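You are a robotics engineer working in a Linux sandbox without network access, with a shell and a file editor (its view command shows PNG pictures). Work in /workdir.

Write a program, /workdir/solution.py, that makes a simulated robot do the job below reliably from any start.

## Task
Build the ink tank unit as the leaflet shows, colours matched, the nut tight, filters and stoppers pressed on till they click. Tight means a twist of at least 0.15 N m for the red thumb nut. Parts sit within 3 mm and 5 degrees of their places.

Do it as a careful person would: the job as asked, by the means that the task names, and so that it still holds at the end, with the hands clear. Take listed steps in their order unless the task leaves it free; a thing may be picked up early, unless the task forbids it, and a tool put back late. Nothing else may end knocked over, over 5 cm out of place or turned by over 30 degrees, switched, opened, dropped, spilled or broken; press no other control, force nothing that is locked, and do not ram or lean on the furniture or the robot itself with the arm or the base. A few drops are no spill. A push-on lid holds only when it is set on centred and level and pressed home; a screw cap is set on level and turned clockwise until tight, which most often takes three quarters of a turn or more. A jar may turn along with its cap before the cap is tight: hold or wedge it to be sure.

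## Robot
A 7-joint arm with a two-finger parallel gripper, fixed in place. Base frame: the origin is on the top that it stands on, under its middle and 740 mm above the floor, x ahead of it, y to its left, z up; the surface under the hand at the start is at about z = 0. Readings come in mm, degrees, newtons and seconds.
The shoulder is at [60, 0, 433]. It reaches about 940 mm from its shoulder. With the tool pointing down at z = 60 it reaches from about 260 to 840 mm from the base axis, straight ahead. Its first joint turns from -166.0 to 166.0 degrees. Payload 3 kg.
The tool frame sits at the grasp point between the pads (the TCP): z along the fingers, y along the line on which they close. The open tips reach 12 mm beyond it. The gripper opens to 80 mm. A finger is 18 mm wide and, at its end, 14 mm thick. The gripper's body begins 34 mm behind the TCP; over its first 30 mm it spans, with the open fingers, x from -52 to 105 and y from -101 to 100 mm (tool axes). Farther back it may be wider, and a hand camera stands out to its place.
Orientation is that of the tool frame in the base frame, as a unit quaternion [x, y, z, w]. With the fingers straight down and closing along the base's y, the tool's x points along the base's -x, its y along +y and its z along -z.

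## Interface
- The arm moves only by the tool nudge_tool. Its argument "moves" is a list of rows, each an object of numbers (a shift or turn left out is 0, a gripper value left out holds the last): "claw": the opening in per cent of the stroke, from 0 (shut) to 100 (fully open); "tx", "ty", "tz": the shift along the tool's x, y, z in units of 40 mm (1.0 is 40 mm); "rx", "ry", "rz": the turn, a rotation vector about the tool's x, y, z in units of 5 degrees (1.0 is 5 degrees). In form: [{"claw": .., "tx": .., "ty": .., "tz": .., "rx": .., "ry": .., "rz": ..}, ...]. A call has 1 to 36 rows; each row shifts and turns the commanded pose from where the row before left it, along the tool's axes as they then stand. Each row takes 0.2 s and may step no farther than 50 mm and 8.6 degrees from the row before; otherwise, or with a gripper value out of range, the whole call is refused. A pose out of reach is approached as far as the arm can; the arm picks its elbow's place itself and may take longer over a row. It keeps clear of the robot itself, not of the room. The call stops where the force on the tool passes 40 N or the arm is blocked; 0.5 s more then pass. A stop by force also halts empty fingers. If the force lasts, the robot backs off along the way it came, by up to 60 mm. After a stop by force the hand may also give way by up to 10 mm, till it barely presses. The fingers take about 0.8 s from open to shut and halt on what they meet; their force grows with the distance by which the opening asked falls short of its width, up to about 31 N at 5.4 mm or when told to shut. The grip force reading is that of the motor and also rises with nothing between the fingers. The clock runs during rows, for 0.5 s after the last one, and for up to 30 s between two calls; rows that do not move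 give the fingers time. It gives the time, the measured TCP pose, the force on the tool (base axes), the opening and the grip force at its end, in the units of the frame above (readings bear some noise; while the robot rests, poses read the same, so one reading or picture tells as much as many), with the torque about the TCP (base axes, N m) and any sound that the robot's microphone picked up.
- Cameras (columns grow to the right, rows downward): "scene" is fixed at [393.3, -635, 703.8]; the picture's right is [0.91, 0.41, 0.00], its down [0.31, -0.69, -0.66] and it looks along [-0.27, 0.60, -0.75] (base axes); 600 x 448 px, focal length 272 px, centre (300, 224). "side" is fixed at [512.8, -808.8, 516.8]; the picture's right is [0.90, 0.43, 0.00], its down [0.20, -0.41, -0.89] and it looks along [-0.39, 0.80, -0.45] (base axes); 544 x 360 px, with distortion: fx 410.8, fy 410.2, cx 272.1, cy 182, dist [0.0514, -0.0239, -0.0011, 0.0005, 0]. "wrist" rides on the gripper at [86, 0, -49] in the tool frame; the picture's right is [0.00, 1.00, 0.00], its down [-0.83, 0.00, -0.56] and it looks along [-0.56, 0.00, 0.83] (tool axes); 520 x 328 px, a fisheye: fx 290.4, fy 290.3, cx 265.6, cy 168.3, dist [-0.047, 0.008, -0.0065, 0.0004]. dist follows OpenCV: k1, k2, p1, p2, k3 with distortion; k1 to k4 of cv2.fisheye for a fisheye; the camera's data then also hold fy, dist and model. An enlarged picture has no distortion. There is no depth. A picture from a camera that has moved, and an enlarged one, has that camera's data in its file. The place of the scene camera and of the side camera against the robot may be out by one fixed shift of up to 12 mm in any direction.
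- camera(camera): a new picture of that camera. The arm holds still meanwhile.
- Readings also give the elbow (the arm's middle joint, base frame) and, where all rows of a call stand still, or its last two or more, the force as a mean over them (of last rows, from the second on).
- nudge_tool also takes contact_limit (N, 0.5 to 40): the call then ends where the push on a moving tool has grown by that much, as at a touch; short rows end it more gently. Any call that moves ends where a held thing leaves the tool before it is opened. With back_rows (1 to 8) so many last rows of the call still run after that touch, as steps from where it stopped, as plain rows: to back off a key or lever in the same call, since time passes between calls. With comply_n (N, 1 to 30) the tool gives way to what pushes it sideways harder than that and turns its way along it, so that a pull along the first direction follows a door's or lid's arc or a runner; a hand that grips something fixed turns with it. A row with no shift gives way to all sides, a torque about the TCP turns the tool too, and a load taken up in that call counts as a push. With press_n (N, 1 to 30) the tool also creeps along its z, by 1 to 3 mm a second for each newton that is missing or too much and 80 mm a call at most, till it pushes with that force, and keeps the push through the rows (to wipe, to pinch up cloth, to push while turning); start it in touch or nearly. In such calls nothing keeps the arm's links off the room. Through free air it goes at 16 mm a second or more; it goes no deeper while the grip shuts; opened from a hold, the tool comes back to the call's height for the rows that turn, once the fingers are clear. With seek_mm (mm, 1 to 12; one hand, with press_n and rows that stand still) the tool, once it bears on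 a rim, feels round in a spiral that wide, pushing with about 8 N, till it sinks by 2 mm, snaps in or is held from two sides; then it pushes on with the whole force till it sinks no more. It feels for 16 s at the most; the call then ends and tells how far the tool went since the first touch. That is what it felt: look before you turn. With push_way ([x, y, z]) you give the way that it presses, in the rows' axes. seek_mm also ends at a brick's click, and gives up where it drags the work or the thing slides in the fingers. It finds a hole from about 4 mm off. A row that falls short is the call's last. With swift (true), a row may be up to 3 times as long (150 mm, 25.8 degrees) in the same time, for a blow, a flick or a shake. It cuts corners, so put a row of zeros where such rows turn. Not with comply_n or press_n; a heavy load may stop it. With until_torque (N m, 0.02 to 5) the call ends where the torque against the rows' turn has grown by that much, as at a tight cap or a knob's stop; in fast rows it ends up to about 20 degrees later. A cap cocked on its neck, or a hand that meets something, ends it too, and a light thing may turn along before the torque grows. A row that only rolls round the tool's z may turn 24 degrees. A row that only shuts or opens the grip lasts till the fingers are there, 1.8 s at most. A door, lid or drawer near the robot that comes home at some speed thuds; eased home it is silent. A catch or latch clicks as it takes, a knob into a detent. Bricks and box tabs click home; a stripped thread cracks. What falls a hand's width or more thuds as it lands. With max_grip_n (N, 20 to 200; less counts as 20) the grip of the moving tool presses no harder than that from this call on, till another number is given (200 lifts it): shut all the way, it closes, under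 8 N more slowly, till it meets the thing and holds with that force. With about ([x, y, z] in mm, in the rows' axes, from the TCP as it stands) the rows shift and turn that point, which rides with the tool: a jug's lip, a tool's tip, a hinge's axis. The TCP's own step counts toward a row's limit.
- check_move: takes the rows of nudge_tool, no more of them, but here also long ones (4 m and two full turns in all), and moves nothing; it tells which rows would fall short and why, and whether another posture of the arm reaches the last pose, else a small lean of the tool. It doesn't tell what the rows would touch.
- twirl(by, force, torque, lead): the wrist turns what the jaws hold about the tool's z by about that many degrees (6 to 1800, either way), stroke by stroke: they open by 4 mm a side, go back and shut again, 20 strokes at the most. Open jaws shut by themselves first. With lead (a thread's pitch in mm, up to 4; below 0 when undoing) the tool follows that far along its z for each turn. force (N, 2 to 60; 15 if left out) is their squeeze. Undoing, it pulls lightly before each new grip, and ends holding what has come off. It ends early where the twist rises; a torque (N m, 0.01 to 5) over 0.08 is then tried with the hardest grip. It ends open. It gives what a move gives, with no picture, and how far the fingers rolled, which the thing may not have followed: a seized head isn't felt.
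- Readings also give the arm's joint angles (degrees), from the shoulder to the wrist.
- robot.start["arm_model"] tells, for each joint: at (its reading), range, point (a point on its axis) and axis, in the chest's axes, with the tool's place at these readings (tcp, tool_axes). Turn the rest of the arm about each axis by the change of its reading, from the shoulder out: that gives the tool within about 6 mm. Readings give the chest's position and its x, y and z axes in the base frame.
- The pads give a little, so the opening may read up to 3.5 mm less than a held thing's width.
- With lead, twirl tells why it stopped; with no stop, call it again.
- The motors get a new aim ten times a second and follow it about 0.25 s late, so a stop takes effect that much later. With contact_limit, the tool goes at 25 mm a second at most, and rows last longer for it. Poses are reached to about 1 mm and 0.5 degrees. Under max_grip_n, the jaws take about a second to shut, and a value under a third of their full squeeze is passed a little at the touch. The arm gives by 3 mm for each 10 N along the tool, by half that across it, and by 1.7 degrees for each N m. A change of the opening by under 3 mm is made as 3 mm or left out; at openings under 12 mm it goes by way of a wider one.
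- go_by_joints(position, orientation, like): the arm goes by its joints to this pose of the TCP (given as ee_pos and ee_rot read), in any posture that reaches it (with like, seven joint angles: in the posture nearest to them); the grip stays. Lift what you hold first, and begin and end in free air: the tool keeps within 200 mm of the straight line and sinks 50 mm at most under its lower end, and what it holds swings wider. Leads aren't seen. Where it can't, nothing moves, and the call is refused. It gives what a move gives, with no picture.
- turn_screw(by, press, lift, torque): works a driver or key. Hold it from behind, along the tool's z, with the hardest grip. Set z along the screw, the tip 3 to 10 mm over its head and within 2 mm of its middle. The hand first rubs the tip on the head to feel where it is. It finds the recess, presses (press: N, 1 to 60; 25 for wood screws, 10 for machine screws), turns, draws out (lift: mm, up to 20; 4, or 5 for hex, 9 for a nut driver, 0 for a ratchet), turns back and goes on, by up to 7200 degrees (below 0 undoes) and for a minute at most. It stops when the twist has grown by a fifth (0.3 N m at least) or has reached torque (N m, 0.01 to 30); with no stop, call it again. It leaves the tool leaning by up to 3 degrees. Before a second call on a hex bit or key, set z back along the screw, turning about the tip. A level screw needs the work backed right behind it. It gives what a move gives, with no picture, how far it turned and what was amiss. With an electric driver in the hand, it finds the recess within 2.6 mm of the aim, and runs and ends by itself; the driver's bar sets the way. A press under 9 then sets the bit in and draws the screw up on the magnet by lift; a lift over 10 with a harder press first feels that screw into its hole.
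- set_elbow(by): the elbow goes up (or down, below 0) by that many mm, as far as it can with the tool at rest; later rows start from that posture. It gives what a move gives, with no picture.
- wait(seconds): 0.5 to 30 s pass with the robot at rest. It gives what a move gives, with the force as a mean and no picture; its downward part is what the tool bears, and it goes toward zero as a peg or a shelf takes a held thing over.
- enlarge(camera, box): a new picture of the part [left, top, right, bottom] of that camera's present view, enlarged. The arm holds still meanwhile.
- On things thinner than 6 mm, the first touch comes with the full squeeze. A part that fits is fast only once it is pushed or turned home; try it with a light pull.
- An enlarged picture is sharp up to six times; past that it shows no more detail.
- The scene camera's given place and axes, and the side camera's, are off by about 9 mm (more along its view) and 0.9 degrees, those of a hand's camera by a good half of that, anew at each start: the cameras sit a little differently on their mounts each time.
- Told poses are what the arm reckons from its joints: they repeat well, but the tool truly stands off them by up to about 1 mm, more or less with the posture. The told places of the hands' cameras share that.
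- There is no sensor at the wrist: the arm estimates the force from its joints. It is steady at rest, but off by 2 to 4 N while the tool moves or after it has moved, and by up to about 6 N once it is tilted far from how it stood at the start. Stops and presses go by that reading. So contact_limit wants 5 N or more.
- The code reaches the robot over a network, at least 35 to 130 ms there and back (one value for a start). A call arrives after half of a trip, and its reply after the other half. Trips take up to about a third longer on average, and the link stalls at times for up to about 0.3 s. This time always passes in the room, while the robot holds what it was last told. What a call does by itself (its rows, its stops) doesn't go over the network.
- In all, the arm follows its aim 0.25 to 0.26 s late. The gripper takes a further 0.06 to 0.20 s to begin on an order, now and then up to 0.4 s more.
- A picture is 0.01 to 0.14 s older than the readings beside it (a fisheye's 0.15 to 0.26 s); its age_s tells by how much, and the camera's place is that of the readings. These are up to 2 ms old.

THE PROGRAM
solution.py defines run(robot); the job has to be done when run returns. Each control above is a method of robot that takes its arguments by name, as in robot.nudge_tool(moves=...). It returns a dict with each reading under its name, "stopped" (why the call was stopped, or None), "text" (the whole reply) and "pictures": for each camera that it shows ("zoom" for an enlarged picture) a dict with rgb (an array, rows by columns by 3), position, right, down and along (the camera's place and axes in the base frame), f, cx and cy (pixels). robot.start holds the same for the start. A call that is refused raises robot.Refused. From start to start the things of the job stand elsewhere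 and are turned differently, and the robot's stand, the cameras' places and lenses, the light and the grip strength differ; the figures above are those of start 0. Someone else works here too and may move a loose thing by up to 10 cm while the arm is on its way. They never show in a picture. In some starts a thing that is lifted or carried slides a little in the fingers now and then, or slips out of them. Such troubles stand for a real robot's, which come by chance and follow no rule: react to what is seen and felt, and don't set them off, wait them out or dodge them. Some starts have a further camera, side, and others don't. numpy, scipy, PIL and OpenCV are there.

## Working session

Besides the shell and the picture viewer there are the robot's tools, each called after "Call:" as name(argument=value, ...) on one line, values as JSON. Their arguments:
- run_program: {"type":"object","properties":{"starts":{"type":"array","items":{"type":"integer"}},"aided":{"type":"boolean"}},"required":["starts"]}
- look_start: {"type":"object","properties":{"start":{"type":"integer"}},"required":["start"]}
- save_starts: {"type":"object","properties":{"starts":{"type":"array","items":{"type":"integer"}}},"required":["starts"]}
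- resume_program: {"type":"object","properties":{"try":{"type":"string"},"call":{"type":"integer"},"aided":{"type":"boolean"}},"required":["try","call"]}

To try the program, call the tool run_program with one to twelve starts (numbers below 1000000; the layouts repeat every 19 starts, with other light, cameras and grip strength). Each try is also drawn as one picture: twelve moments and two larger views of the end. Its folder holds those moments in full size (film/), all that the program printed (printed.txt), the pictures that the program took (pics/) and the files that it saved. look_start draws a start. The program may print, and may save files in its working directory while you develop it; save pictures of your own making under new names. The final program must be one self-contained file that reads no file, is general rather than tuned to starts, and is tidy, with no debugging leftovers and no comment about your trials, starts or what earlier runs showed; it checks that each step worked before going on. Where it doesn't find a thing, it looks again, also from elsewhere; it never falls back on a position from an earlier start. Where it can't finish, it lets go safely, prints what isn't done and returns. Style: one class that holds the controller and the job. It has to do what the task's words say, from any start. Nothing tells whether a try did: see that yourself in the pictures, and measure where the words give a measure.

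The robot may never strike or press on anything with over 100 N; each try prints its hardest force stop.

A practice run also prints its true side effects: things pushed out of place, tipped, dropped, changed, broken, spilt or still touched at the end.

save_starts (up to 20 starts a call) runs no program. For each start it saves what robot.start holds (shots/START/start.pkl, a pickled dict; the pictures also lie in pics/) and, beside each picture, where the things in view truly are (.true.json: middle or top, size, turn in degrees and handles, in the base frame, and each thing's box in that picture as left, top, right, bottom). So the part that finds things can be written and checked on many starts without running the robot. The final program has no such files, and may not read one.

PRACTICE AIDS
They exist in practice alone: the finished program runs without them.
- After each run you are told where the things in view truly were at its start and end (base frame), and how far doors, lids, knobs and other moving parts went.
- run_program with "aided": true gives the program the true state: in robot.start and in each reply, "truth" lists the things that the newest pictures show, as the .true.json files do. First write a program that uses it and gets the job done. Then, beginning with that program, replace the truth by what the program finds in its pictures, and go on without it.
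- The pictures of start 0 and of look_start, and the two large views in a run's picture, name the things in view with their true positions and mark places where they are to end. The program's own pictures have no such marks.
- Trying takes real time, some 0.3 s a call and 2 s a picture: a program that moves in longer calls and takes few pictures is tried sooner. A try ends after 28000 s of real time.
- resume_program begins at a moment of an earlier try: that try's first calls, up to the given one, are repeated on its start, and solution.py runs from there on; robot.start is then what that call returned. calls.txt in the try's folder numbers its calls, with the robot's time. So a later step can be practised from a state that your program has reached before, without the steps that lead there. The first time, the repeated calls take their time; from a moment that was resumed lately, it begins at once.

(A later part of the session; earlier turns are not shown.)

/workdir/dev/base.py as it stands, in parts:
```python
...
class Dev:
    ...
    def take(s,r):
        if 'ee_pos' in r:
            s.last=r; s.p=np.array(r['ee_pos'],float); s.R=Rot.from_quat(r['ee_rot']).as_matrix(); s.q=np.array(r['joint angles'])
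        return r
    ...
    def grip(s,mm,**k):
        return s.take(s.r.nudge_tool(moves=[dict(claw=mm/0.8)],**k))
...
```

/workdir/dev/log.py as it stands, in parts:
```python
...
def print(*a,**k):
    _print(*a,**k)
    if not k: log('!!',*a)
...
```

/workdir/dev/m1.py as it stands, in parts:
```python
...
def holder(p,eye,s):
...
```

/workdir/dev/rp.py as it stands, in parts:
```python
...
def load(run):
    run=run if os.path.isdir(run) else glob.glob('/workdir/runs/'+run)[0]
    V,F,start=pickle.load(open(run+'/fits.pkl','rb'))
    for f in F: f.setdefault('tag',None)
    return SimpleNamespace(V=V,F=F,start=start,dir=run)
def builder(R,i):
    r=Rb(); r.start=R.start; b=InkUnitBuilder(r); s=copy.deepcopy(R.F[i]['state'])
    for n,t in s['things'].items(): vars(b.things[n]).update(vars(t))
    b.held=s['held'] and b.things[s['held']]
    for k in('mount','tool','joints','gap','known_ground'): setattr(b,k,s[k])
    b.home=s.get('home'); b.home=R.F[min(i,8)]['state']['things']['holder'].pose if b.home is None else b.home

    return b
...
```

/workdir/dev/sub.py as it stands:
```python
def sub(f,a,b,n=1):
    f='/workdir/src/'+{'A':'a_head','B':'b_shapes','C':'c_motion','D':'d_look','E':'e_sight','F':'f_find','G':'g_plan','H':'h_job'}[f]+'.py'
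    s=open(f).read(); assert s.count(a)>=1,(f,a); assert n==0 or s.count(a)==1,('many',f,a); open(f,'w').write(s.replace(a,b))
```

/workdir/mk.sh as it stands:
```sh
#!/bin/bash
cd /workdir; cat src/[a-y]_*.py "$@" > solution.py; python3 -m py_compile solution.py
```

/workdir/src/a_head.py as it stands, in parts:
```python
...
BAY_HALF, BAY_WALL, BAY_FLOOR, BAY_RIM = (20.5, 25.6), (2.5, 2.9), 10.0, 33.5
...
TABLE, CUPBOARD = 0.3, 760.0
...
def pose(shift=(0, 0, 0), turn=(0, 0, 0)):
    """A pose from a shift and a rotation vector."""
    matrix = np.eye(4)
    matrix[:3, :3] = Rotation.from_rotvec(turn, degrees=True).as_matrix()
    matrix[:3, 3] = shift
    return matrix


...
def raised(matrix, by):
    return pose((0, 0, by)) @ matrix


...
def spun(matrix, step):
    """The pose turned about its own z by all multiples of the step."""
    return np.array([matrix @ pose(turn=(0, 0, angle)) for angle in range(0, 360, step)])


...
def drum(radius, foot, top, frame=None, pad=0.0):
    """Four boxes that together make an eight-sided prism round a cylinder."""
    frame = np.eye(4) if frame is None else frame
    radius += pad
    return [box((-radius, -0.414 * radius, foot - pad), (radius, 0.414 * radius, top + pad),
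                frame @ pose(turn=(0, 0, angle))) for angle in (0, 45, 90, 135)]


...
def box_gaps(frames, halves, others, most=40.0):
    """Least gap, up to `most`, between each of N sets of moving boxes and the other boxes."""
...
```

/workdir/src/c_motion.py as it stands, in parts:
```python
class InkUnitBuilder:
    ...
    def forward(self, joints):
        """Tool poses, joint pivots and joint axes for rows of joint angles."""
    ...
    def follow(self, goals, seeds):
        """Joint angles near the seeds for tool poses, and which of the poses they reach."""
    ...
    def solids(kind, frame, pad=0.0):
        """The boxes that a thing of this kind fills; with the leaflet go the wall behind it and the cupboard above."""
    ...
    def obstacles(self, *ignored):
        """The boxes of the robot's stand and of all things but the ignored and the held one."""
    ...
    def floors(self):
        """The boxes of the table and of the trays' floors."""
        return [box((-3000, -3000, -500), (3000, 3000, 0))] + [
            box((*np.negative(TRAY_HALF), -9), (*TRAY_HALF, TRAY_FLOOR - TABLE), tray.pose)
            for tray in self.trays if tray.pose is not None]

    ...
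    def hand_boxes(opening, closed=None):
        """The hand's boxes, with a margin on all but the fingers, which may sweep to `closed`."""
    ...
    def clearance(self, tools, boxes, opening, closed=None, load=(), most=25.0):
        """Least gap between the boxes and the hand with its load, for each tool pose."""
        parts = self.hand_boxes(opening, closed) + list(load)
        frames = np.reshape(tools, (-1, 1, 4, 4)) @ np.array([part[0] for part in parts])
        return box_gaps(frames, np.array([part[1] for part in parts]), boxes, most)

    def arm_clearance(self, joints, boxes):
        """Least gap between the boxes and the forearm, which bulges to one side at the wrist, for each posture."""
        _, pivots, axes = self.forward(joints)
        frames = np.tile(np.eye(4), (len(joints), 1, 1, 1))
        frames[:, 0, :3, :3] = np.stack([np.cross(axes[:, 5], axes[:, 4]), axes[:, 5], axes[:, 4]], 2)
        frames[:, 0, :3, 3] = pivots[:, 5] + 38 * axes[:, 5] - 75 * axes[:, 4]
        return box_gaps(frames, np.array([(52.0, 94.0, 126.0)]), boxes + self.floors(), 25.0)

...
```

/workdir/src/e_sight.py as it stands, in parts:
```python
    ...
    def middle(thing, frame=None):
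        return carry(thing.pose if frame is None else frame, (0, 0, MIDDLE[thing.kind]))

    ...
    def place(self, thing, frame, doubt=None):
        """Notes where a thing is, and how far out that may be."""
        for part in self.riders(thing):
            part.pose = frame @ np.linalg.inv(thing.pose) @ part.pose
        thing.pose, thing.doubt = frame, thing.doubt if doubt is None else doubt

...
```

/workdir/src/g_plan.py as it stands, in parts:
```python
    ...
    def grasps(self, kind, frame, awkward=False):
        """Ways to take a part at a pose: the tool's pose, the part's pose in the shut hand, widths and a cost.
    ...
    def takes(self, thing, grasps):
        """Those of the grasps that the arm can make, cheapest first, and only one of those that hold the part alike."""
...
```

```bash
cd /workdir && cat > /tmp/d5.py <<'EOF'
import sys,time; sys.path.insert(0,'/workdir/dev')
from rp import *
R=load('028_start2'); b=builder(R,41)
out=pickle.load(open('/workdir/runs/030_start2/self.pkl','rb'))
print(len(out),set(str(o[2])[:60] for o in out))
print(b.pivots, b.axes.round(2), b.zero, b.limits)
stand=b.obstacles(*b.things.values())
rows=[]
for j,got,why,cur in out:
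    T=b.forward(j[None])[0]
    hg=b.clearance(T,stand,20,most=200.)[0]; ag=b.arm_clearance(j[None],stand)[0]
    lab='REF' if got is None else ('ok' if np.abs(got-j).max()<3 else 'other')
    if lab!='ok' or why: print(lab,j.round(),'hand %.0f arm %.0f'%(hg,ag),T[0,:3,3].round(),got.round() if got is not None else '',why if got is not None else '')
EOF
python3 /tmp/d5.py | cut -c1-200 | head -120
```

```text
438 {'None', 'it found no way there; nothing moved'}
[[  60.     0.1  433.1]
 [  60.     0.1  433.1]
 [   2.4   59.3  738.2]
 [  57.4    1.7  759.7]
 [ 271.  -220.5  516.2]
 [ 271.  -220.5  516.2]
 [ 331.9 -283.8  409.1]] [[ 0.   0.   1. ]
 [ 0.7  0.7  0. ]
 [-0.2  0.2  1. ]
 [ 0.7  0.7  0. ]
 [ 0.4 -0.5 -0.8]
 [ 0.7  0.7  0. ]
 [-0.   0.  -1. ]] [-45.8 -15.2  -0.5 155.6  -0.2  39.6 -46. ] [[-164.  164.]
 [ -99.   99.]
 [-164.  164.]
 [   6.  174.]
 [-164.  164.]
 [ -33.  179.]
 [-209.  119.]]
other [  -7.  -30.    6.  152.    3.   72. -195.] hand 169 arm 25 [380.  -0. 390.] [  -3.  -29.    3.  152.    2.   72. -194.] None
other [-61.  10.  53. 168. -23.  42.   9.] hand 36 arm 25 [248. -16. 145.] [-57.   9.  50. 168. -22.  42.   8.] None
REF [ -59.   58.   71.  164.  -72.   73. -135.] hand 43 arm 5 [209. 124. 134.]  
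REF [ -57.   55.   69.  163.  -69.   73. -135.] hand 37 arm 7 [204. 106. 129.]  
REF [ -56.   53.   68.  163.  -68.   73. -135.] hand 34 arm 9 [203.  98. 128.]  
REF [-99.  39.  63. 167. -44.  62.  39.] hand 8 arm 13 [187. -11. 143.]  
other [-71.  18.  46. 162. -30.  65.  39.] hand 19 arm 25 [188. -79. 159.] [-68.  17.  43. 162. -28.  64.  38.] None
other [-85.  29.  55. 164. -37.  64.  39.] hand 11 arm 25 [175. -45. 144.] [-82.  26.  53. 165. -34.  62.  37.] None
other [ 34. -12. -75. 170. -23.  55.   9.] hand 12 arm 25 [ 189. -106.  182.] [ 31. -10. -71. 170. -21.  54.   7.] None
other [ -64.  -23.   26.  159.   -2.   88. -195.] hand 75 arm 25 [ 192. -142.  322.] [ -61.  -23.   23.  159.   -2.   88. -194.] None
REF [  50.   15.  -27.  163. -151.   -2. -135.] hand 5 arm 25 [231.  86. 132.]  
other [  33.    2.  -17.  159. -105.   20. -135.] hand 109 arm 15 [407. 110. 197.] [  25.    2.   -9.  160. -105.   20. -135.] None
REF [  49.   14.  -26.  162. -149.   -1. -135.] hand 13 arm 25 [241.  94. 132.]  
other [-41. -12.  62. 170. -21.  59. -21.] hand 33 arm 25 [252. -22. 213.] [-38. -11.  59. 170. -23.  59. -20.] None
other [-122.   41.   65.  156.  -47.   68.   33.] hand 53 arm 25 [ 210. -149.  141.] [-120.   38.   63.  156.  -44.   65.   30.] None
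other [  -4.   12.  -26.  165. -139.   -7.  -57.] hand 37 arm 25 [243. -49. 147.] [  -4.   12.  -28.  165. -136.   -7.  -61.] None
other [  -7.  -30.    6.  152.    3.   72. -195.] hand 169 arm 25 [380.  -0. 390.] [  -3.  -30.    3.  152.    2.   71. -193.] None
other [ -40.   22.  -11.  154. -142.  -21.   -3.] hand 34 arm 25 [239. -97. 144.] [ -38.   22.  -13.  155. -140.  -21.   -6.] None
other [  -7.  -30.    6.  152.    3.   72. -183.] hand 182 arm 25 [380.  -0. 390.] [  -3.  -30.    3.  152.    1.   72. -181.] None
other [-153.    7.   64.  160. -151.  -26. -135.] hand 5 arm 25 [ 170. -189.  227.] [-148.    5.   59.  161. -147.  -26. -139.] None
other [  38.   51.  -81.  167.   80.   90. -189.] hand 38 arm 25 [ 223. -131.  164.] [  37.   47.  -81.  167.   79.   87. -188.] None
other [ -17.   10.  -53.  161. -149.  -17.  -27.] hand 43 arm 25 [ 162. -173.  178.] [ -14.   11.  -57.  162. -147.  -17.  -30.] None
other [-111.   17.   35.  158.    6.   50.   15.] hand 56 arm 25 [ 168. -196.  145.] [-107.   16.   32.  158.    8.   50.   14.] None
other [ 82. -13. -28. 169. -21.  64.  -3.] hand 29 arm 25 [188. 129. 223.] [ 79. -13. -24. 169. -19.  64.  -4.] None
other [ -56.   -7.   55.  167.   -0.   59. -189.] hand 72 arm 25 [235. -31. 200.] [ -53.   -7.   51.  167.   -1.   59. -188.] None
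REF [  36.   32.  -45.  162. -132.  -29.  -51.] hand 7 arm 25 [174.  17. 144.]  
REF [  35.   31.  -44.  162. -129.  -27.  -51.] hand 17 arm 25 [187.  20. 138.]  
other [  -7.  -30.    6.  152.    3.   72. -171.] hand 169 arm 25 [380.  -0. 390.] [  -4.  -30.    4.  152.    2.   71. -170.] None
other [  -4.    8.  -52.  162. -154.  -14.  111.] hand 19 arm 25 [ 196. -143.  179.] [  10.    9.  -70.  165. -142.  -15.   95.] None
other [   0.   19.   26.  162. -154.   -1.   69.] hand 11 arm 25 [193. 154. 131.] [  -2.   19.   27.  163. -150.    0.   64.] None
other [  34.   15.  -66.  167.   39.   57. -189.] hand 59 arm 25 [214. -79. 159.] [  29.   12.  -63.  167.   36.   55. -187.] None
other [  -7.  -30.    6.  152.    3.   72. -129.] hand 111 arm 25 [380.  -0. 390.] [  -4.  -30.    4.  152.    2.   71. -127.] None
REF [-119.   46.   77.  167.  -43.   62. -129.] hand 57 arm 9 [234. -13. 173.]  
REF [-117.   44.   76.  167.  -42.   62. -129.] hand 53 arm 12 [228. -14. 170.]  
other [  -7.  -30.    6.  152.    3.   72. -183.] hand 182 arm 25 [380.  -0. 390.] [  -4.  -30.    4.  152.    2.   71. -182.] None
other [  54.   23.  -14.  149. -152.  -25. -183.] hand 44 arm 25 [187. 179. 151.] [  51.   22.  -11.  149. -155.  -25. -180.] None
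other [  87.    4.  -60.  159. -158.  -25.   33.] hand 4 arm 25 [218. 136. 215.] [  82.    4.  -55.  158. -159.  -25.   34.] None
other [-34. -34.  52. 168.  44.  82.   3.] hand 37 arm 25 [231. 106. 264.] [-31. -32.  49. 169.  42.  80.   4.] None
other [ -1.   3.  55. 170.  -2.  50.   3.] hand 9 arm 25 [147. 131. 165.] [  6.   2.  48. 170.  -1.  50.   2.] None
other [ -97.   -7.   50.  168.   -4.   60. -189.] hand 66 arm 25 [ 153. -146.  201.] [ -92.   -6.   44.  168.   -5.   60. -188.] None
other [-129.  -16.   82.  169.   39.   46. -189.] hand 70 arm 25 [ 194. -171.  175.] [-124.  -12.   74.  170.   34.   44. -186.] None
other [121. -22. -66. 167. -41.  64.   3.] hand 58 arm 15 [196. 164. 213.] [117. -19. -61. 168. -38.  62.   1.] None
other [137.  22. -69. 166.  55.  49. -15.] hand 27 arm 25 [161. 190. 143.] [134.  19. -68. 166.  52.  46. -13.] None
other [-89. -30.  17. 168.  35.  84.  21.] hand 20 arm 25 [ 203. -153.  313.] [-86. -30.  13. 168.  34.  83.  22.] None
other [  -7.  -30.    6.  152.    3.   72. -201.] hand 159 arm 25 [380.  -0. 390.] [  -3.  -29.    3.  152.    2.   71. -200.] None
other [  30.   22.  -32.  157. -145.  -28. -201.] hand 11 arm 25 [219.  47. 164.] [  27.   21.  -29.  157. -147.  -28. -199.] None
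other [  97.   10.  -42.  164. -151.   -2.    9.] hand 7 arm 25 [170. 183. 152.] [  94.    9.  -42.  165. -147.   -1.    3.] None
other [ 71. -20. -15. 169. -33.  76. -15.] hand 16 arm 23 [223.  98. 267.] [ 68. -20. -12. 170. -32.  76. -16.] None
other [  -7.  -30.    6.  152.    3.   72. -189.] hand 177 arm 25 [380.  -0. 390.] [  -4.  -30.    3.  152.    2.   72. -188.] None
other [ 118.    7.  -64.  167.    8.   45. -189.] hand 52 arm 25 [197. 152. 161.] [ 114.    6.  -61.  167.    6.   45. -188.] None
other [-89.  58.  78. 160. -63. 102.  27.] hand 30 arm 24 [230. -43. 184.] [-88.  54.  78. 160. -62.  98.  26.] None
other [   4.   10.  -24.  157. -154.  -29.    9.] hand 20 arm 25 [255.  -5. 200.] [   7.   11.  -27.  157. -152.  -29.    7.] None
other [  -7.  -30.    6.  152.    3.   72. -195.] hand 169 arm 25 [380.  -0. 390.] [  -4.  -30.    4.  152.    2.   71. -194.] None
other [ 101.   16.  -81.  163. -137.  -26. -195.] hand 29 arm 25 [223. 118. 198.] [  97.   13.  -77.  162. -142.  -25. -189.] None
REF [ -94.   19.   22.  164. -138.   -5. -159.] hand 13 arm 25 [ 210. -123.  137.]  
other [ -81.   12.   20.  162. -117.    7. -159.] hand 49 arm 11 [ 254. -196.  143.] [ -78.   12.   17.  162. -118.    6. -158.] None
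other [ -88.   15.   21.  163. -128.    1. -159.] hand 30 arm 25 [ 232. -161.  136.] [ -84.   15.   18.  162. -131.    0. -154.] None
other [  -7.  -30.    6.  152.    3.   72. -183.] hand 182 arm 25 [380.  -0. 390.] [  -4.  -29.    4.  152.    2.   71. -182.] None
other [  80.   10.   -3.  167.  -30.   47. -183.] hand 23 arm 25 [147. 159. 141.] [  76.   10.    1.  167.  -31.   47. -182.] None
REF [  72.   45.  -68.  158. -136.  -28.  -99.] hand 5 arm 25 [236. -45. 158.]  
other [ 118.   -9.  -68.  168.  -22.   67. -177.] hand 48 arm 25 [175.  97. 205.] [ 114.   -8.  -64.  168.  -20.   67. -178.] None
other [111. -14. -51. 158.  -7.  82.   9.] hand 56 arm 25 [150. 175. 273.] [107. -13. -46. 158.  -6.  82.   8.] None
other [  -7.  -30.    6.  152.    3.   72. -195.] hand 169 arm 25 [380.  -0. 390.] [  -4.  -30.    3.  152.    2.   72. -194.] None
other [  47.   14.  -67.  170.   23.   51. -195.] hand 44 arm 25 [186. -69. 155.] [  42.   11.  -65.  171.   19.   50. -192.] None
other [-143.   50.   73.  164.  -50.   74.   45.] hand 19 arm 16 [ 177. -104.  162.] [-142.   47.   72.  164.  -48.   71.   43.] None
other [ -46.   12.  -20.  158. -158.  -11.   -3.] hand 42 arm 25 [ 172. -189.  156.] [ -45.   12.  -24.  158. -154.  -10.   -9.] None
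REF [ -42.   24.   31.  161. -153.   -6. -141.] hand 7 arm 25 [238.  76. 136.]  
other [ -31.    8.   24.  158. -106.   18. -141.] hand 84 arm 25 [409. -11. 169.] [ -28.    8.   21.  158. -106.   17. -142.] None
REF [ -41.   23.   31.  161. -150.   -4. -141.] hand 15 arm 25 [250.  74. 135.]  
REF [ 109.   30.  -44.  155. -155.  -12.  -87.] hand 15 arm 25 [182. 157. 126.]  
other [  74.   12.  -29.  154. -108.   13.  -87.] hand 101 arm 25 [311. 272. 163.] [  70.   12.  -25.  154. -108.   14.  -88.] None
other [ 104.   27.  -42.  155. -150.   -9.  -87.] hand 14 arm 25 [184. 178. 121.] [ 104.   27.  -43.  155. -147.   -9.  -90.] None
other [ 107.   29.  -43.  155. -152.  -11.  -87.] hand 14 arm 25 [182. 167. 123.] [ 107.   28.  -45.  155. -149.  -11.  -91.] None
other [  91.   11.  -77.  160. -147.  -27. -177.] hand 23 arm 25 [238.  99. 210.] [  86.    9.  -71.  159. -152.  -26. -171.] None
other [  -7.  -30.    6.  152.    3.   72. -171.] hand 169 arm 25 [380.  -0. 390.] [  -4.  -30.    4.  152.    2.   71. -170.] None
other [  -7.  -30.    6.  152.    3.   72. -201.] hand 159 arm 25 [380.  -0. 390.] [  -3.  -30.    3.  152.    1.   72. -199.] None
other [  48.   44.  -80.  169.   71.   74. -201.] hand 37 arm 25 [ 200. -110.  154.] [  48.   40.  -80.  169.   69.   71. -200.] None
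other [  51.   39.  -54.  151. -140.  -29.  105.] hand 47 arm 25 [254. -28. 139.] [  53.   40.  -56.  152. -136.  -30.  101.] None
other [  93.   17.  -64.  168.   26.   44. -201.] hand 71 arm 25 [237.  53. 145.] [  88.   14.  -61.  168.   21.   42. -197.] None
other [  -7.  -30.    6.  152.    3.   72. -171.] hand 169 arm 25 [380.  -0. 390.] [  -4.  -30.    4.  152.    2.   71. -170.] None
REF [-110.   35.   68.  163.  -65.   62. -159.] hand 66 arm 13 [ 228. -118.  134.]  
REF [-108.   34.   67.  163.  -64.   62. -159.] hand 62 arm 15 [ 225. -119.  134.]  
other [   7.   33.  -57.  153. -142.  -29.  111.] hand 28 arm 25 [ 183. -150.  159.] [  10.   34.  -60.  154. -139.  -30.  107.] None
other [-72. -15.  77. 165.  22.  69.  -9.] hand 25 arm 25 [226.  20. 211.] [-69. -12.  73. 165.  20.  69.  -7.] None
other [-113.   28.   62.  154.  -38.   75.   15.] hand 67 arm 25 [ 180. -175.  173.] [-110.   25.   59.  154.  -35.   73.   13.] None
other [  -7.  -30.    6.  152.    3.   72. -183.] hand 182 arm 25 [380.  -0. 390.] [  -4.  -30.    3.  152.    1.   71. -182.] None
```

```bash
cd /workdir && cat > /tmp/d5.py <<'EOF'
import sys,time; sys.path.insert(0,'/workdir/dev')
from rp import *
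R=load('028_start2'); b=builder(R,41)
out=pickle.load(open('/workdir/runs/030_start2/self.pkl','rb'))
stand=b.obstacles(*b.things.values())
groups={'plat':stand[0:1],'foot':stand[1:2],'pole':stand[2:3],'under':stand[3:7],'col':stand[7:11],'sh':stand[11:15]}
hb=b.hand_boxes(20); hg={'body':hb[0:3],'nose':hb[3:4],'cam':hb[4:6],'flange':hb[6:7],'fing':hb[7:]}
def gaps(j):
    T=b.forward(j[None])[0]; d={}
    for g,bx in groups.items():
        for h,parts in hg.items():
            d[h+'-'+g]=box_gaps(T[:,None]@np.array([p[0] for p in parts]),np.array([p[1] for p in parts]),bx,60.)[0]
        _,pivots,axes=b.forward(j[None]); fr=np.tile(np.eye(4),(1,1,1,1))
        fr[:,0,:3,:3]=np.stack([np.cross(axes[:,5],axes[:,4]),axes[:,5],axes[:,4]],2); fr[:,0,:3,3]=pivots[:,5]+38*axes[:,5]-75*axes[:,4]
        d['arm-'+g]=box_gaps(fr,np.array([(52.,94.,126.)]),bx,60.)[0]
    d['arm-table']=box_gaps(fr,np.array([(52.,94.,126.)]),b.floors(),60.)[0]
    return d
acc=[gaps(o[1]) for o in out if o[1] is not None]
for run in glob.glob('/workdir/runs/02[48]*'):
    Q=load(run)
    seen=set()
    for f in Q.F:
        j=f['state']['joints']
        if tuple(j) not in seen and np.linalg.norm(f['state']['tool'][:2,3])<300: seen.add(tuple(j)); acc.append(gaps(j))
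print(len(acc))
for k in acc[0]:
    v=np.sort([a[k] for a in acc])[:8]
    if v[0]<30: print(k,v.round())
for j,got,why,cur in out:
    if got is None:
        d=gaps(j); print(j.round(),{k:round(v) for k,v in d.items() if v<30})
R2=load('029_start2')
for i in (6,11):
    s=R2.F[i]['state']; T=raised(s['tool'],101-s['tool'][2,3]); j=b.follow([T],s['joints'])[0][0]; print('nudge',j.round(),{k:round(v) for k,v in gaps(j).items() if v<30})
EOF
python3 /tmp/d5.py | cut -c1-200
```

```text
597
body-plat [ 3.  5.  9. 12. 22. 25. 29. 30.]
nose-plat [21. 32. 51. 55. 56. 58. 59. 60.]
cam-plat [22. 30. 31. 36. 38. 41. 44. 46.]
fing-plat [ 8. 14. 14. 15. 15. 17. 17. 17.]
body-foot [27. 30. 33. 33. 35. 36. 36. 37.]
fing-foot [10. 32. 41. 47. 47. 49. 52. 52.]
body-under [29. 52. 55. 58. 60. 60. 60. 60.]
fing-under [21. 35. 51. 60. 60. 60. 60. 60.]
body-col [ 8. 10. 11. 12. 15. 17. 19. 20.]
nose-col [12. 18. 24. 26. 27. 29. 32. 39.]
cam-col [ 7.  7.  8. 10. 11. 11. 18. 19.]
flange-col [27. 27. 30. 33. 33. 35. 35. 36.]
fing-col [20. 28. 29. 30. 31. 36. 40. 42.]
arm-col [20. 26. 28. 28. 35. 38. 41. 43.]
body-sh [3. 3. 3. 3. 3. 3. 4. 4.]
nose-sh [19. 21. 26. 27. 35. 36. 36. 38.]
cam-sh [ 9.  9.  9. 12. 14. 17. 17. 18.]
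flange-sh [ 6.  6. 13. 13. 14. 15. 16. 17.]
fing-sh [20. 34. 36. 41. 51. 53. 53. 53.]
arm-sh [ 2.  5.  7.  8. 10. 11. 11. 12.]
[ -59.   58.   71.  164.  -72.   73. -135.] {'arm-sh': 5}
[ -57.   55.   69.  163.  -69.   73. -135.] {'arm-sh': 7}
[ -56.   53.   68.  163.  -68.   73. -135.] {'arm-sh': 9}
[-99.  39.  63. 167. -44.  62.  39.] {'cam-col': 8, 'cam-sh': 26, 'arm-sh': 13}
[  50.   15.  -27.  163. -151.   -2. -135.] {'body-col': 5, 'body-sh': 23}
[  49.   14.  -26.  162. -149.   -1. -135.] {'body-col': 13, 'body-sh': 27}
[  36.   32.  -45.  162. -132.  -29.  -51.] {'body-col': 28, 'nose-col': 7, 'flange-col': 25, 'fing-col': 26, 'flange-sh': 20, 'arm-sh': 28}
[  35.   31.  -44.  162. -129.  -27.  -51.] {'nose-col': 17, 'flange-sh': 25, 'arm-sh': 26}
[-119.   46.   77.  167.  -43.   62. -129.] {'arm-sh': 9}
[-117.   44.   76.  167.  -42.   62. -129.] {'arm-sh': 12}
[ -94.   19.   22.  164. -138.   -5. -159.] {'body-col': 13, 'body-sh': 15}
[  72.   45.  -68.  158. -136.  -28.  -99.] {'body-col': 10, 'body-sh': 5}
[ -42.   24.   31.  161. -153.   -6. -141.] {'body-col': 7, 'body-sh': 17}
[ -41.   23.   31.  161. -150.   -4. -141.] {'body-col': 15, 'body-sh': 20}
[ 109.   30.  -44.  155. -155.  -12.  -87.] {'cam-plat': 26, 'fing-plat': 15, 'body-col': 17, 'body-sh': 27}
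[-110.   35.   68.  163.  -65.   62. -159.] {'arm-sh': 13}
[-108.   34.   67.  163.  -64.   62. -159.] {'arm-sh': 15}
nudge [ 11.  24.  -0. 165.  16.  44.  -3.] {'fing-plat': 8, 'cam-col': 2, 'fing-col': 23}
nudge [ 11.  24.  -0. 165.  16.  43.  -3.] {'fing-plat': 8, 'cam-col': 2, 'fing-col': 23}
```

```bash
cd /workdir && cat > /tmp/d6.py <<'EOF'
exec(open('/tmp/d5.py').read().split('acc=[')[0])
L=[]
for run in glob.glob('/workdir/runs/0[12][48]*'):
    if not os.path.exists(run+'/fits.pkl'): continue
    Q=load(run); seen=set()
    for f in Q.F:
        if 'state' not in f: continue
        j=f['state']['joints']
        if tuple(j) not in seen and np.linalg.norm(f['state']['tool'][:2,3])<330:
            seen.add(tuple(j)); d=gaps(j); c=min(v for k,v in d.items() if k.endswith('col'))
            if c<25: print(os.path.basename(run),f['tag'],f['name'],j.round(),f['state']['tool'][:3,3].round(),{k:round(v) for k,v in d.items() if v<25})
EOF
python3 /tmp/d6.py | cut -c1-220
```

```text
018_start2 get_bearings holder [ -12.   15.   36.  158.  149.  -23. -166.] [246.  34. 173.] {'cam-col': 19}
018_start0 get_bearings holder [ -16.   16.   42.  159.  145.  -23. -161.] [248.  35. 172.] {'cam-col': 20}
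018_start0 sight_unit holder [ -52.   27.   34.  163. -135.    1. -156.] [264.  77. 126.] {'body-col': 24, 'arm-sh': 18}
018_start0 check_grip thumb nut [  26.   13.  -25.  160. -143.  -10. -121.] [266.  49. 149.] {'body-col': 25, 'body-sh': 7}
018_start0 sight_unit holder [  32.   11.  -34.  163. -136.  -10.   53.] [266.  50. 158.] {'body-col': 21, 'body-sh': 0}
018_start0 height_on_seat thumb nut [  32.   11.  -34.  163. -136.  -10.   53.] [266.  50. 158.] {'body-col': 20, 'body-sh': 0}
024_start3 sight_unit holder [ -7.   5.  22. 173. -77.   1. -45.] [265. 149. 156.] {'arm-col': 3, 'arm-sh': -30}
028_start0 check_grip magenta tank [  99.   23.  -67.  159. -154.  -23.  -76.] [218.  87. 180.] {'body-col': 21, 'body-sh': 8, 'flange-sh': 25}
028_start0 sight_unit holder [  77.   29.  -46.  157. -142.  -15.  -87.] [219.  87. 125.] {'body-col': 21}
028_start6 check_grip thumb nut [  23.   13.  -23.  160. -144.   -9. -119.] [267.  49. 148.] {'body-col': 25, 'body-sh': 8}
028_start6 examine yellow stopper [-100.   14.  -16.  164. -128.   -5. -147.] [  34. -210.  135.] {'body-col': 23, 'body-sh': 22, 'arm-sh': 22}
024_start2 get_bearings holder [  72.   24.  -68.  160. -137.  -25.  102.] [246.  34. 172.] {'cam-col': 19}
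024_start2 sight_unit holder [ -53.   27.   36.  164. -129.    1. -160.] [266.  81. 130.] {'arm-col': 20, 'arm-sh': 2}
024_start2 check_grip thumb nut [  22.   14.  -21.  160. -148.  -10. -114.] [265.  48. 149.] {'body-col': 24, 'body-sh': 7}
024_start2 sight_unit holder [  45.   14.  -47.  164. -128.  -12.  100.] [265.  50. 154.] {'cam-col': 18, 'arm-sh': 13}
024_start2 examine yellow stopper [  53.   11.  -56.  164. -137.  -13.   95.] [258.  39. 167.] {'cam-col': 20, 'arm-sh': 24}
028_start2 get_bearings holder [  72.   24.  -68.  160. -137.  -25.  103.] [246.  34. 172.] {'cam-col': 19}
024_start0 get_bearings holder [  71.   24.  -67.  160. -138.  -24.  104.] [248.  35. 171.] {'cam-col': 20}
024_start0 sight_unit holder [  14.   14.  -14.  161. -144.   -6. -126.] [264.  49. 140.] {'body-col': 25, 'body-sh': 18}
024_start0 check_grip thumb nut [  26.   13.  -25.  160. -145.  -10. -118.] [266.  48. 149.] {'body-col': 25, 'body-sh': 7}
024_start0 examine yellow stopper [ -98.   13.   -6.  166. -132.   -2.  -12.] [  76. -194.  134.] {'body-col': 17, 'body-sh': 23, 'flange-sh': 22, 'arm-sh': 21}
```

```bash
cd /workdir && cat > /tmp/e4.py <<'EOF'
import sys; sys.path.insert(0,'/workdir/dev')
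from sub import sub
sub('C','*drum(72, 100, 300','*drum(86, 100, 300')
sub('G','for turn in spun(frame, 45)[:4]','for turn in spun(frame, 15)[:12]')
EOF
python3 /tmp/e4.py; cat > /tmp/d7.py <<'EOF'
exec(open('/tmp/d5.py').read().split('acc=[')[0])
R=load('028_start2')
for xy in ((166,50),(169,42),(166,150),(180,0),(200,50),(166,250)):
    b=builder(R,41)
    for t in b.things.values():
        if t.kind not in('holder','leaflet'): t.pose=None
    b.place(b.holder,pose((*xy,TABLE),(0,0,-93)),0.5); t0=time.time()
    tk=b.takes(b.holder,b.grasps('holder',b.holder.pose)); print(xy,len(tk),'%.1fs'%(time.time()-t0))
    for k in tk[:5]:
        j=b.follow([k.tool],k.joints)[0][0]
        print('     ',k.width,'%.1f'%k.cost,k.tool[:3,3],k.tool[:3,2].round(2).tolist(),k.joints.round(),{a:round(v) for a,v in gaps(j).items() if v<22})
EOF
python3 /tmp/d7.py
```

```text
(166, 50) 0 0.3s
(169, 42) 0 0.3s
(166, 150) 99 0.4s
      10.0 5.2 [168.6 149.9  72.3] [-0.79, 0.04, -0.62] [ 39.  22.  -4. 160.  40.  51.  -3.] {'fing-plat': 6}
      10.0 5.3 [168.4 149.9  72.5] [-0.74, 0.04, -0.67] [ 40.  20.  -3. 162.  42.  47.  -3.] {'fing-plat': 6}
      6.0 5.3 [168.6 149.9  99.3] [-0.79, 0.04, -0.62] [ 27.  15.   6. 163.  33.  53.   3.] {'fing-plat': 6}
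      6.0 5.4 [168.5 150.5 107.3] [-0.77, -0.16, -0.62] [ 37.  14.   1. 161.  24.  57.   3.] {'fing-plat': 5}
      6.0 5.5 [168.5 150.5 111.3] [-0.77, -0.16, -0.62] [ 38.  13.  -0. 161.  24.  57.   3.] {'fing-plat': 7}
(180, 0) 8 0.3s
      10.0 8.8 [181.4  -0.1  73.3] [-0.44, 0.02, -0.9] [  21.   36.  -30.  155. -141.  -24.  -45.] {'fing-plat': 20, 'nose-col': 3}
      6.0 10.1 [181.4  -0.1 100.3] [-0.44, 0.02, -0.9] [  21.   30.  -29.  156. -152.  -26.  -33.] {'fing-plat': 20, 'nose-col': 3, 'fing-col': 22}
      10.0 10.7 [181.4   0.3  73.3] [-0.43, -0.09, -0.9] [  32.   37.  -34.  155. -143.  -24.  -51.] {'body-plat': 12, 'fing-plat': 17, 'nose-col': 1, 'flange-col': 20}
      6.0 10.9 [181.4  -0.1 108.3] [-0.44, 0.02, -0.9] [  24.   29.  -32.  157. -152.  -28.  -33.] {'fing-plat': 20, 'nose-col': 3, 'fing-col': 21}
      6.0 11.6 [181.4  -0.1 112.3] [-0.44, 0.02, -0.9] [  25.   28.  -33.  157. -152.  -28.  -33.] {'fing-plat': 20, 'nose-col': 3, 'fing-col': 21}
(200, 50) 132 0.4s
      10.0 4.8 [202.5  50.5  72.3] [-0.77, -0.16, -0.62] [ 23.  22.  -5. 161.   8.  50.  -3.] {}
      10.0 4.8 [202.3  51.2  72.3] [-0.7, -0.36, -0.62] [ 16.  22.   6. 161.  -8.  50.   3.] {'body-plat': 20, 'cam-col': 21}
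      10.0 4.9 [202.6  49.9  72.3] [-0.79, 0.04, -0.62] [ 16.  22.  -4. 161.  17.  50.  -3.] {'cam-col': 20}
      10.0 4.9 [202.2  51.1  72.5] [-0.66, -0.34, -0.67] [ 15.  19.   6. 163.  -8.  45.   3.] {'body-plat': 18, 'cam-col': 14}
      10.0 4.9 [202.4  50.5  72.5] [-0.73, -0.15, -0.67] [ 24.  19.  -5. 163.   9.  45.  -3.] {'cam-col': 16}
(166, 250) 586 0.8s
      10.0 3.7 [166.8 251.3  73.2] [-0.26, -0.39, -0.88] [ 62.  17.   3. 157.   5.  34.   3.] {}
      10.0 3.7 [166.5 251.5  73.2] [-0.15, -0.45, -0.88] [ 73.  17.  -5. 157.  -1.  34.  -3.] {}
      6.0 3.7 [166.8 251.3 100.2] [-0.26, -0.39, -0.88] [ 63.  11.   2. 159.   6.  38.   3.] {}
      10.0 3.7 [166.1 251.5  73.2] [-0.02, -0.47, -0.88] [ 69.  17.   0. 158. -15.  33.  -3.] {}
      6.0 3.8 [166.5 251.5 100.2] [-0.15, -0.45, -0.88] [ 75.  11.  -7. 159.  -1.  38.  -3.] {}
```

```bash
cd /workdir && cat > /tmp/e5.py <<'EOF'
import sys; sys.path.insert(0,'/workdir/dev')
from sub import sub
sub('G','''            return [(turn[:3, 1], width, [(0, 0, height) for height in heights], 0) for turn in spun(frame, 15)[:12]
                    for width, heights in (NUT_HANDLE if self.things["thumb nut"].begun else POST_HANDLES)]
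''','''            width, heights = NUT_HANDLE if self.things["thumb nut"].begun else STUD_HANDLE
            return [(frame[:3, 0], 3.5, [(side * x, y, BAY_RIM + 1.5) for x in WALL_X for y in (0, 8) for side in (1, -1)], 0)] + [
                (turn[:3, 1], width, [(0, 0, height) for height in heights], 4) for turn in spun(frame, 15)[:12]]
''')
sub('A','''# Where the whole unit is taken to slide it: widths, each with its heights.
POST_HANDLES, NUT_HANDLE = ((10.0, (70,)), (6.0, (97, 105, 109))), ((26.0, (106, 109)),)
''','''# Where the whole unit is taken to slide it: the bays' cross walls, else the stud or the nut (width, heights).
WALL_X, STUD_HANDLE, NUT_HANDLE = (54.9, 99.5), (6.0, (97, 105, 109)), (26.0, (106, 109))
''')
sub('G','''        boxes, own = self.obstacles(thing), self.solids(thing.kind, thing.pose)
''','''        boxes, own = self.obstacles(thing), self.solids(thing.kind, thing.pose)
        if thing is self.holder:
            del own[1]  # the bays, which the fingers may enter
''')
sub('H','''        self.held, thing.grip, thing.width = thing, np.linalg.inv(self.tool) @ goal @ take.grip, take.width
        thing.grip[1, 3] -= self.middle(thing, thing.grip)[1]
''','''        miss = np.linalg.inv(self.tool) @ goal
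        self.held, thing.grip, thing.width = thing, pose((0, -miss[1, 3], 0)) @ miss @ take.grip, take.width
''')
sub('H','if not -4.0 < self.gap - take.width < 1.5 + take.skew * (thing.kind == "tank") / 3:','if not max(take.width - 4, 0.8) < self.gap < take.width + 1.5 + take.skew * (thing.kind == "tank") / 3:')
EOF
python3 /tmp/e5.py; python3 /tmp/d7.py
```

```text
(166, 50) 16 0.3s
      3.5 5.2 [171.5 104.7  37.3] [-0.79, 0.04, -0.62] [ 19.  30.   5. 160.  29.  42.  -3.] {}
      3.5 5.2 [171.3 104.7  37.5] [-0.74, 0.04, -0.67] [ 30.  28.  -1. 162.  38.  40.  -9.] {}
      3.5 5.4 [171.2 104.7  37.7] [-0.69, 0.04, -0.72] [ 28.  26.   2. 164.  40.  35.  -9.] {'cam-foot': 21, 'cam-col': 19}
      3.5 5.7 [179.5 104.3  37.3] [-0.79, 0.04, -0.62] [ 19.  30.   4. 159.  28.  43.  -3.] {}
      3.5 5.8 [179.3 104.3  37.5] [-0.74, 0.04, -0.67] [ 31.  28.  -3. 161.  38.  41.  -9.] {}
(169, 42) 16 0.3s
      3.5 5.2 [174.5  96.7  37.3] [-0.79, 0.04, -0.62] [ 17.  30.   5. 160.  27.  42.  -3.] {}
      3.5 5.2 [174.3  96.7  37.5] [-0.74, 0.04, -0.67] [ 29.  28.  -2. 162.  37.  40.  -9.] {'cam-col': 20}
      3.5 5.4 [174.2  96.7  37.7] [-0.69, 0.04, -0.72] [ 27.  26.   1. 164.  38.  35.  -9.] {'cam-col': 15}
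      3.5 5.7 [182.5  96.3  37.3] [-0.79, 0.04, -0.62] [ 18.  30.   4. 159.  26.  43.  -3.] {}
      3.5 5.8 [182.3  96.3  37.5] [-0.74, 0.04, -0.67] [ 30.  28.  -3. 161.  36.  41.  -9.] {}
(166, 150) 106 0.4s
      3.5 5.0 [171.2 204.7  37.7] [-0.69, 0.04, -0.72] [ 46.  27.   1. 156.  52.  42.  -3.] {}
      3.5 5.0 [171.3 204.7  37.5] [-0.74, 0.04, -0.67] [ 45.  29.  -1. 154.  50.  46.  -3.] {}
      3.5 5.0 [171.5 204.7  37.3] [-0.79, 0.04, -0.62] [ 45.  31.  -2. 151.  48.  51.  -3.] {}
      3.5 5.5 [178.9 204.3  37.9] [-0.61, 0.03, -0.79] [ 46.  25.   3. 158.  54.  35.  -3.] {'cam-plat': 22}
      3.5 5.5 [179.2 204.3  37.7] [-0.69, 0.04, -0.72] [ 30.  28.  13. 156.  42.  37.   3.] {}
(180, 0) 26 0.3s
      3.5 5.5 [187.7 -55.4  37.3] [-0.79, 0.04, -0.62] [-15.  30.  -0. 160. -15.  43.   3.] {'cam-col': 7}
      3.5 5.7 [193.5  54.3  37.3] [-0.79, 0.04, -0.62] [ 11.  30.   1. 159.  17.  43.  -3.] {'cam-col': 11}
      3.5 6.0 [177.4 -99.5  37.3] [-0.79, 0.04, -0.62] [-23.  30.  -3. 159. -24.  43.   3.] {}
      3.5 6.0 [177.2 -99.5  37.5] [-0.74, 0.04, -0.67] [-22.  28.  -4. 162. -25.  38.   3.] {}
      3.5 6.1 [177.1 -99.5  37.7] [-0.69, 0.04, -0.72] [-33.  26.   2. 163. -35.  36.   9.] {'cam-col': 17}
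(200, 50) 141 0.4s
      3.5 4.7 [199.7  -5.   37.3] [-0.79, 0.04, -0.62] [  3.  30.  -3. 159.   5.  43.  -3.] {'cam-col': 17}
      3.5 4.8 [199.6  -5.   37.5] [-0.74, 0.04, -0.67] [  2.  28.  -3. 162.   5.  38.  -3.] {'cam-col': 10}
      3.5 4.9 [205.3 104.7  37.5] [-0.74, 0.04, -0.67] [ 21.  28.   2. 158.  28.  42.  -3.] {}
      3.5 4.9 [205.2 104.7  37.7] [-0.69, 0.04, -0.72] [ 21.  27.   4. 161.  29.  37.  -3.] {}
      3.5 4.9 [205.5 104.7  37.3] [-0.79, 0.04, -0.62] [ 22.  30.   0. 155.  27.  47.  -3.] {}
(166, 250) 562 0.7s
      3.5 4.7 [171.2 304.7  37.7] [-0.69, 0.04, -0.72] [ 47.  31.   8. 145.  51.  43.   9.] {}
      3.5 4.8 [171.3 304.7  37.5] [-0.74, 0.04, -0.67] [ 45.  33.   9. 143.  49.  47.   9.] {}
      3.5 4.9 [171.5 304.7  37.3] [-0.79, 0.04, -0.62] [ 42.  34.   9. 141.  47.  51.   9.] {}
      3.5 5.0 [178.4 304.3  38.2] [-0.47, 0.02, -0.88] [ 45.  27.  18. 151.  49.  23.  15.] {}
      3.5 5.2 [178.9 304.3  37.9] [-0.61, 0.03, -0.79] [ 52.  29.   6. 147.  53.  38.   9.] {}
```

```bash
cd /workdir && python3 dev/mkx.py 028_start2 62
```

```text
(no output)
```

Call:
resume_program(try="028_start2", call=124, aided=true)

```text
start 2: the program ran to its end; ended at 1012 s after 528 calls; force stops 0; side effects: none; picture: runs/031_start2/film.png
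truly, at the start (base frame, mm): ink tank holder middle [266.0, 50.0, 53.0], turned -90.0 degrees; cyan ink tank middle [269.0, 240.0, 48.0], turned -90.0 degrees; magenta ink tank middle [405.0, 140.0, 42.0], turned 98.0 degrees; yellow ink tank middle [195.0, 240.0, 48.0], turned -90.0 degrees; black ink tank middle [416.0, 239.0, 48.0], turned -43.0 degrees; clamp bar middle [286.0, 360.0, 19.0], turned 0.0 degrees; cyan stopper middle [214.0, -397.0, 8.0], turned -165.0 degrees; cyan air filter middle [364.0, -244.0, 15.0], turned -136.0 degrees; magenta stopper middle [21.0, -161.0, 8.0], turned 16.0 degrees; magenta air filter middle [285.0, -231.0, 15.0], turned 62.0 degrees; yellow stopper middle [229.0, -326.0, 14.0], turned -11.0 degrees; yellow air filter middle [361.0, 17.0, 9.0], turned 10.0 degrees; black stopper middle [174.0, -173.0, 14.0], turned -16.0 degrees; black air filter middle [419.0, -232.0, 15.0], turned 64.0 degrees; red thumb nut middle [363.0, -299.0, 14.0], turned 19.0 degrees; ink fittings tray middle [303.0, -235.0, 8.0], turned -89.0 degrees
truly, at the end (base frame, mm): ink tank holder middle [256.0, 51.0, 53.0], turned -92.0 degrees; cyan ink tank middle [258.0, 129.0, 52.0], turned -92.0 degrees; magenta ink tank middle [258.0, 82.0, 52.0], turned -92.0 degrees; yellow ink tank middle [385.0, 286.0, 48.0], turned -140.0 degrees; black ink tank middle [378.0, 127.0, 42.0], turned -60.0 degrees; clamp bar middle [286.0, 360.0, 19.0], turned 0.0 degrees; cyan stopper middle [214.0, -397.0, 8.0], turned -165.0 degrees; cyan air filter middle [364.0, -244.0, 15.0], turned -136.0 degrees; magenta stopper middle [21.0, -161.0, 8.0], turned 16.0 degrees; magenta air filter middle [285.0, -231.0, 15.0], turned 62.0 degrees; yellow stopper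 middle [229.0, -326.0, 14.0], turned -11.0 degrees; yellow air filter middle [361.0, 17.0, 9.0], turned 10.0 degrees; black stopper middle [174.0, -173.0, 14.0], turned -16.0 degrees; black air filter middle [419.0, -232.0, 15.0], turned 64.0 degrees; red thumb nut middle [363.0, -299.0, 14.0], turned 19.0 degrees; ink unit leaflet middle [586.0, 50.0, 133.0], turned -90.0 degrees
Trouble with the yellow tank: the yellow tank is no longer where it was.
Not done: yellow tank, black tank, thumb nut, cyan filter, magenta filter, yellow filter, black filter, cyan stopper, magenta stopper, yellow stopper, black stopper, clamp bar.
```

```bash
cd /workdir && grep -v "tray share" runs/031_start2/log.txt | head -24 | cut -c1-200; grep -E "take[0-9]" runs/031_start2/log.txt | head -12| cut -c1-150
```

```text
== cyan tank call 1 t 214 cpu 0
   #4 go_by_joints REFUSED it found no way there; nothing moved
  sight0 examine holder ['0.14/-7.8', '0.09/-9.1', '0.10/-9.2'] [220.8  12.9  15.2] axis [-0. -0.  1.] err [ 51.7 -29.1  -0.3] 4.1s
  sight1 search holder ['0.79/8.0', '0.55/2.5', '0.37/-0.6'] [166.7  41.7  15.2] axis [-0.  0.  1.] err [-2.3 -0.3 -0.3] 5.4s
  NO ROUTE [ 12.  -34.5  -2.6 162.5   3.3  80.5   8.7] [ -42.5  -14.4   66.8  166.1 -145.   -23.6  -69. ]
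   #27 go_by_joints REFUSED it found no way there; nothing moved
   #27 go_by_joints REFUSED it found no way there; nothing moved
   #28 go_by_joints REFUSED it found no way there; nothing moved
   #29 go_by_joints REFUSED it found no way there; nothing moved
  sight2 examine holder ['0.74/10.4', '0.42/0.6', '0.36/-1.3'] [168.   42.2  15.1] axis [-0. -0.  1.] err [-1.1  0.2 -0.4] 4.1s
  fit3 examine holder share 0.73 ev 10.0 moved [-0.2 -0.1 -0. ] [ 0. -0. -0.] err [-1.2  0.1 -0.2]
   #36 nudge_tool {'contact_limit': 7.0} [300.1 278.5  79.8] F [2.  0.2 0.5] gap 50.0  stopped in row 17: the force on the tool changed by as much as was asked 
  lower left 3.2
  laid
  SLIDE
  fit6 close_on holder share 0.78 ev 5.0 moved [ 0.3 -0.5 -0. ] [-0.  0. -0.] err [-0.9 -0.4 -0.2]
   #45 nudge_tool {'contact_limit': 7.0} [181.1  95.2  37.7] F [ 0.  -1.   1.7] gap 11.5   
  lower left 0.0
   #46 nudge_tool {} [181.2  95.5  37.7] F [-0.6  1.3  1.4] gap 4.7   
   #48 nudge_tool {'contact_limit': 14.0} [185.4  95.6  36.8] F [ 1.   3.4 -0.2] gap 4.9  stopped in row 3: the force on the tool changed by as much as was asked 
   #55 go_by_joints REFUSED it found no way there; nothing moved
   #56 go_by_joints REFUSED it found no way there; nothing moved
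   #57 go_by_joints REFUSED it found no way there; nothing moved
   #58 go_by_joints REFUSED it found no way there; nothing moved
  take23 cost 3.9 w 50 tool z [-0.12, -0.68, -0.72] at [300.2 278.4  74.7] part in hand [-45.8   0.   50.8] 0.3s
  take53 cost 2.7 w 50 tool z [-0.0, 0.0, -1.0] at [404.2 138.4  69.6] part in hand [-0.  -0.  69.3] 0.2s
  take73 None 0.2s
  take74 cost 3.8 w 50 tool z [-0.0, -0.47, -0.88] at [194.5 241.3  75.2] part in hand [-31.    0.   61.6] 0.4s
  take81 None 0.2s
  take82 cost 2.7 w 50 tool z [0.0, 0.0, -1.0] at [302.2 289.8  75.6] part in hand [-0.   0.  69.3] 0.4s
  take89 None 0.1s
  take90 cost 2.7 w 40 tool z [-0.16, -0.18, -0.97] at [416.6 237.8  75.5] part in hand [-16.    0.   67.3] 0.4s
  take97 None 0.2s
  take98 cost 3.0 w 40 tool z [-0.21, -0.12, -0.97] at [376.2 125.4  69.5] part in hand [-16.   -0.   67.3] 0.3s
  take105 None 0.2s
  take106 cost 2.7 w 50 tool z [-0.0, 0.0, -1.0] at [301.8 288.2  75.6] part in hand [ 0.  -0.  69.3] 0.4s
```

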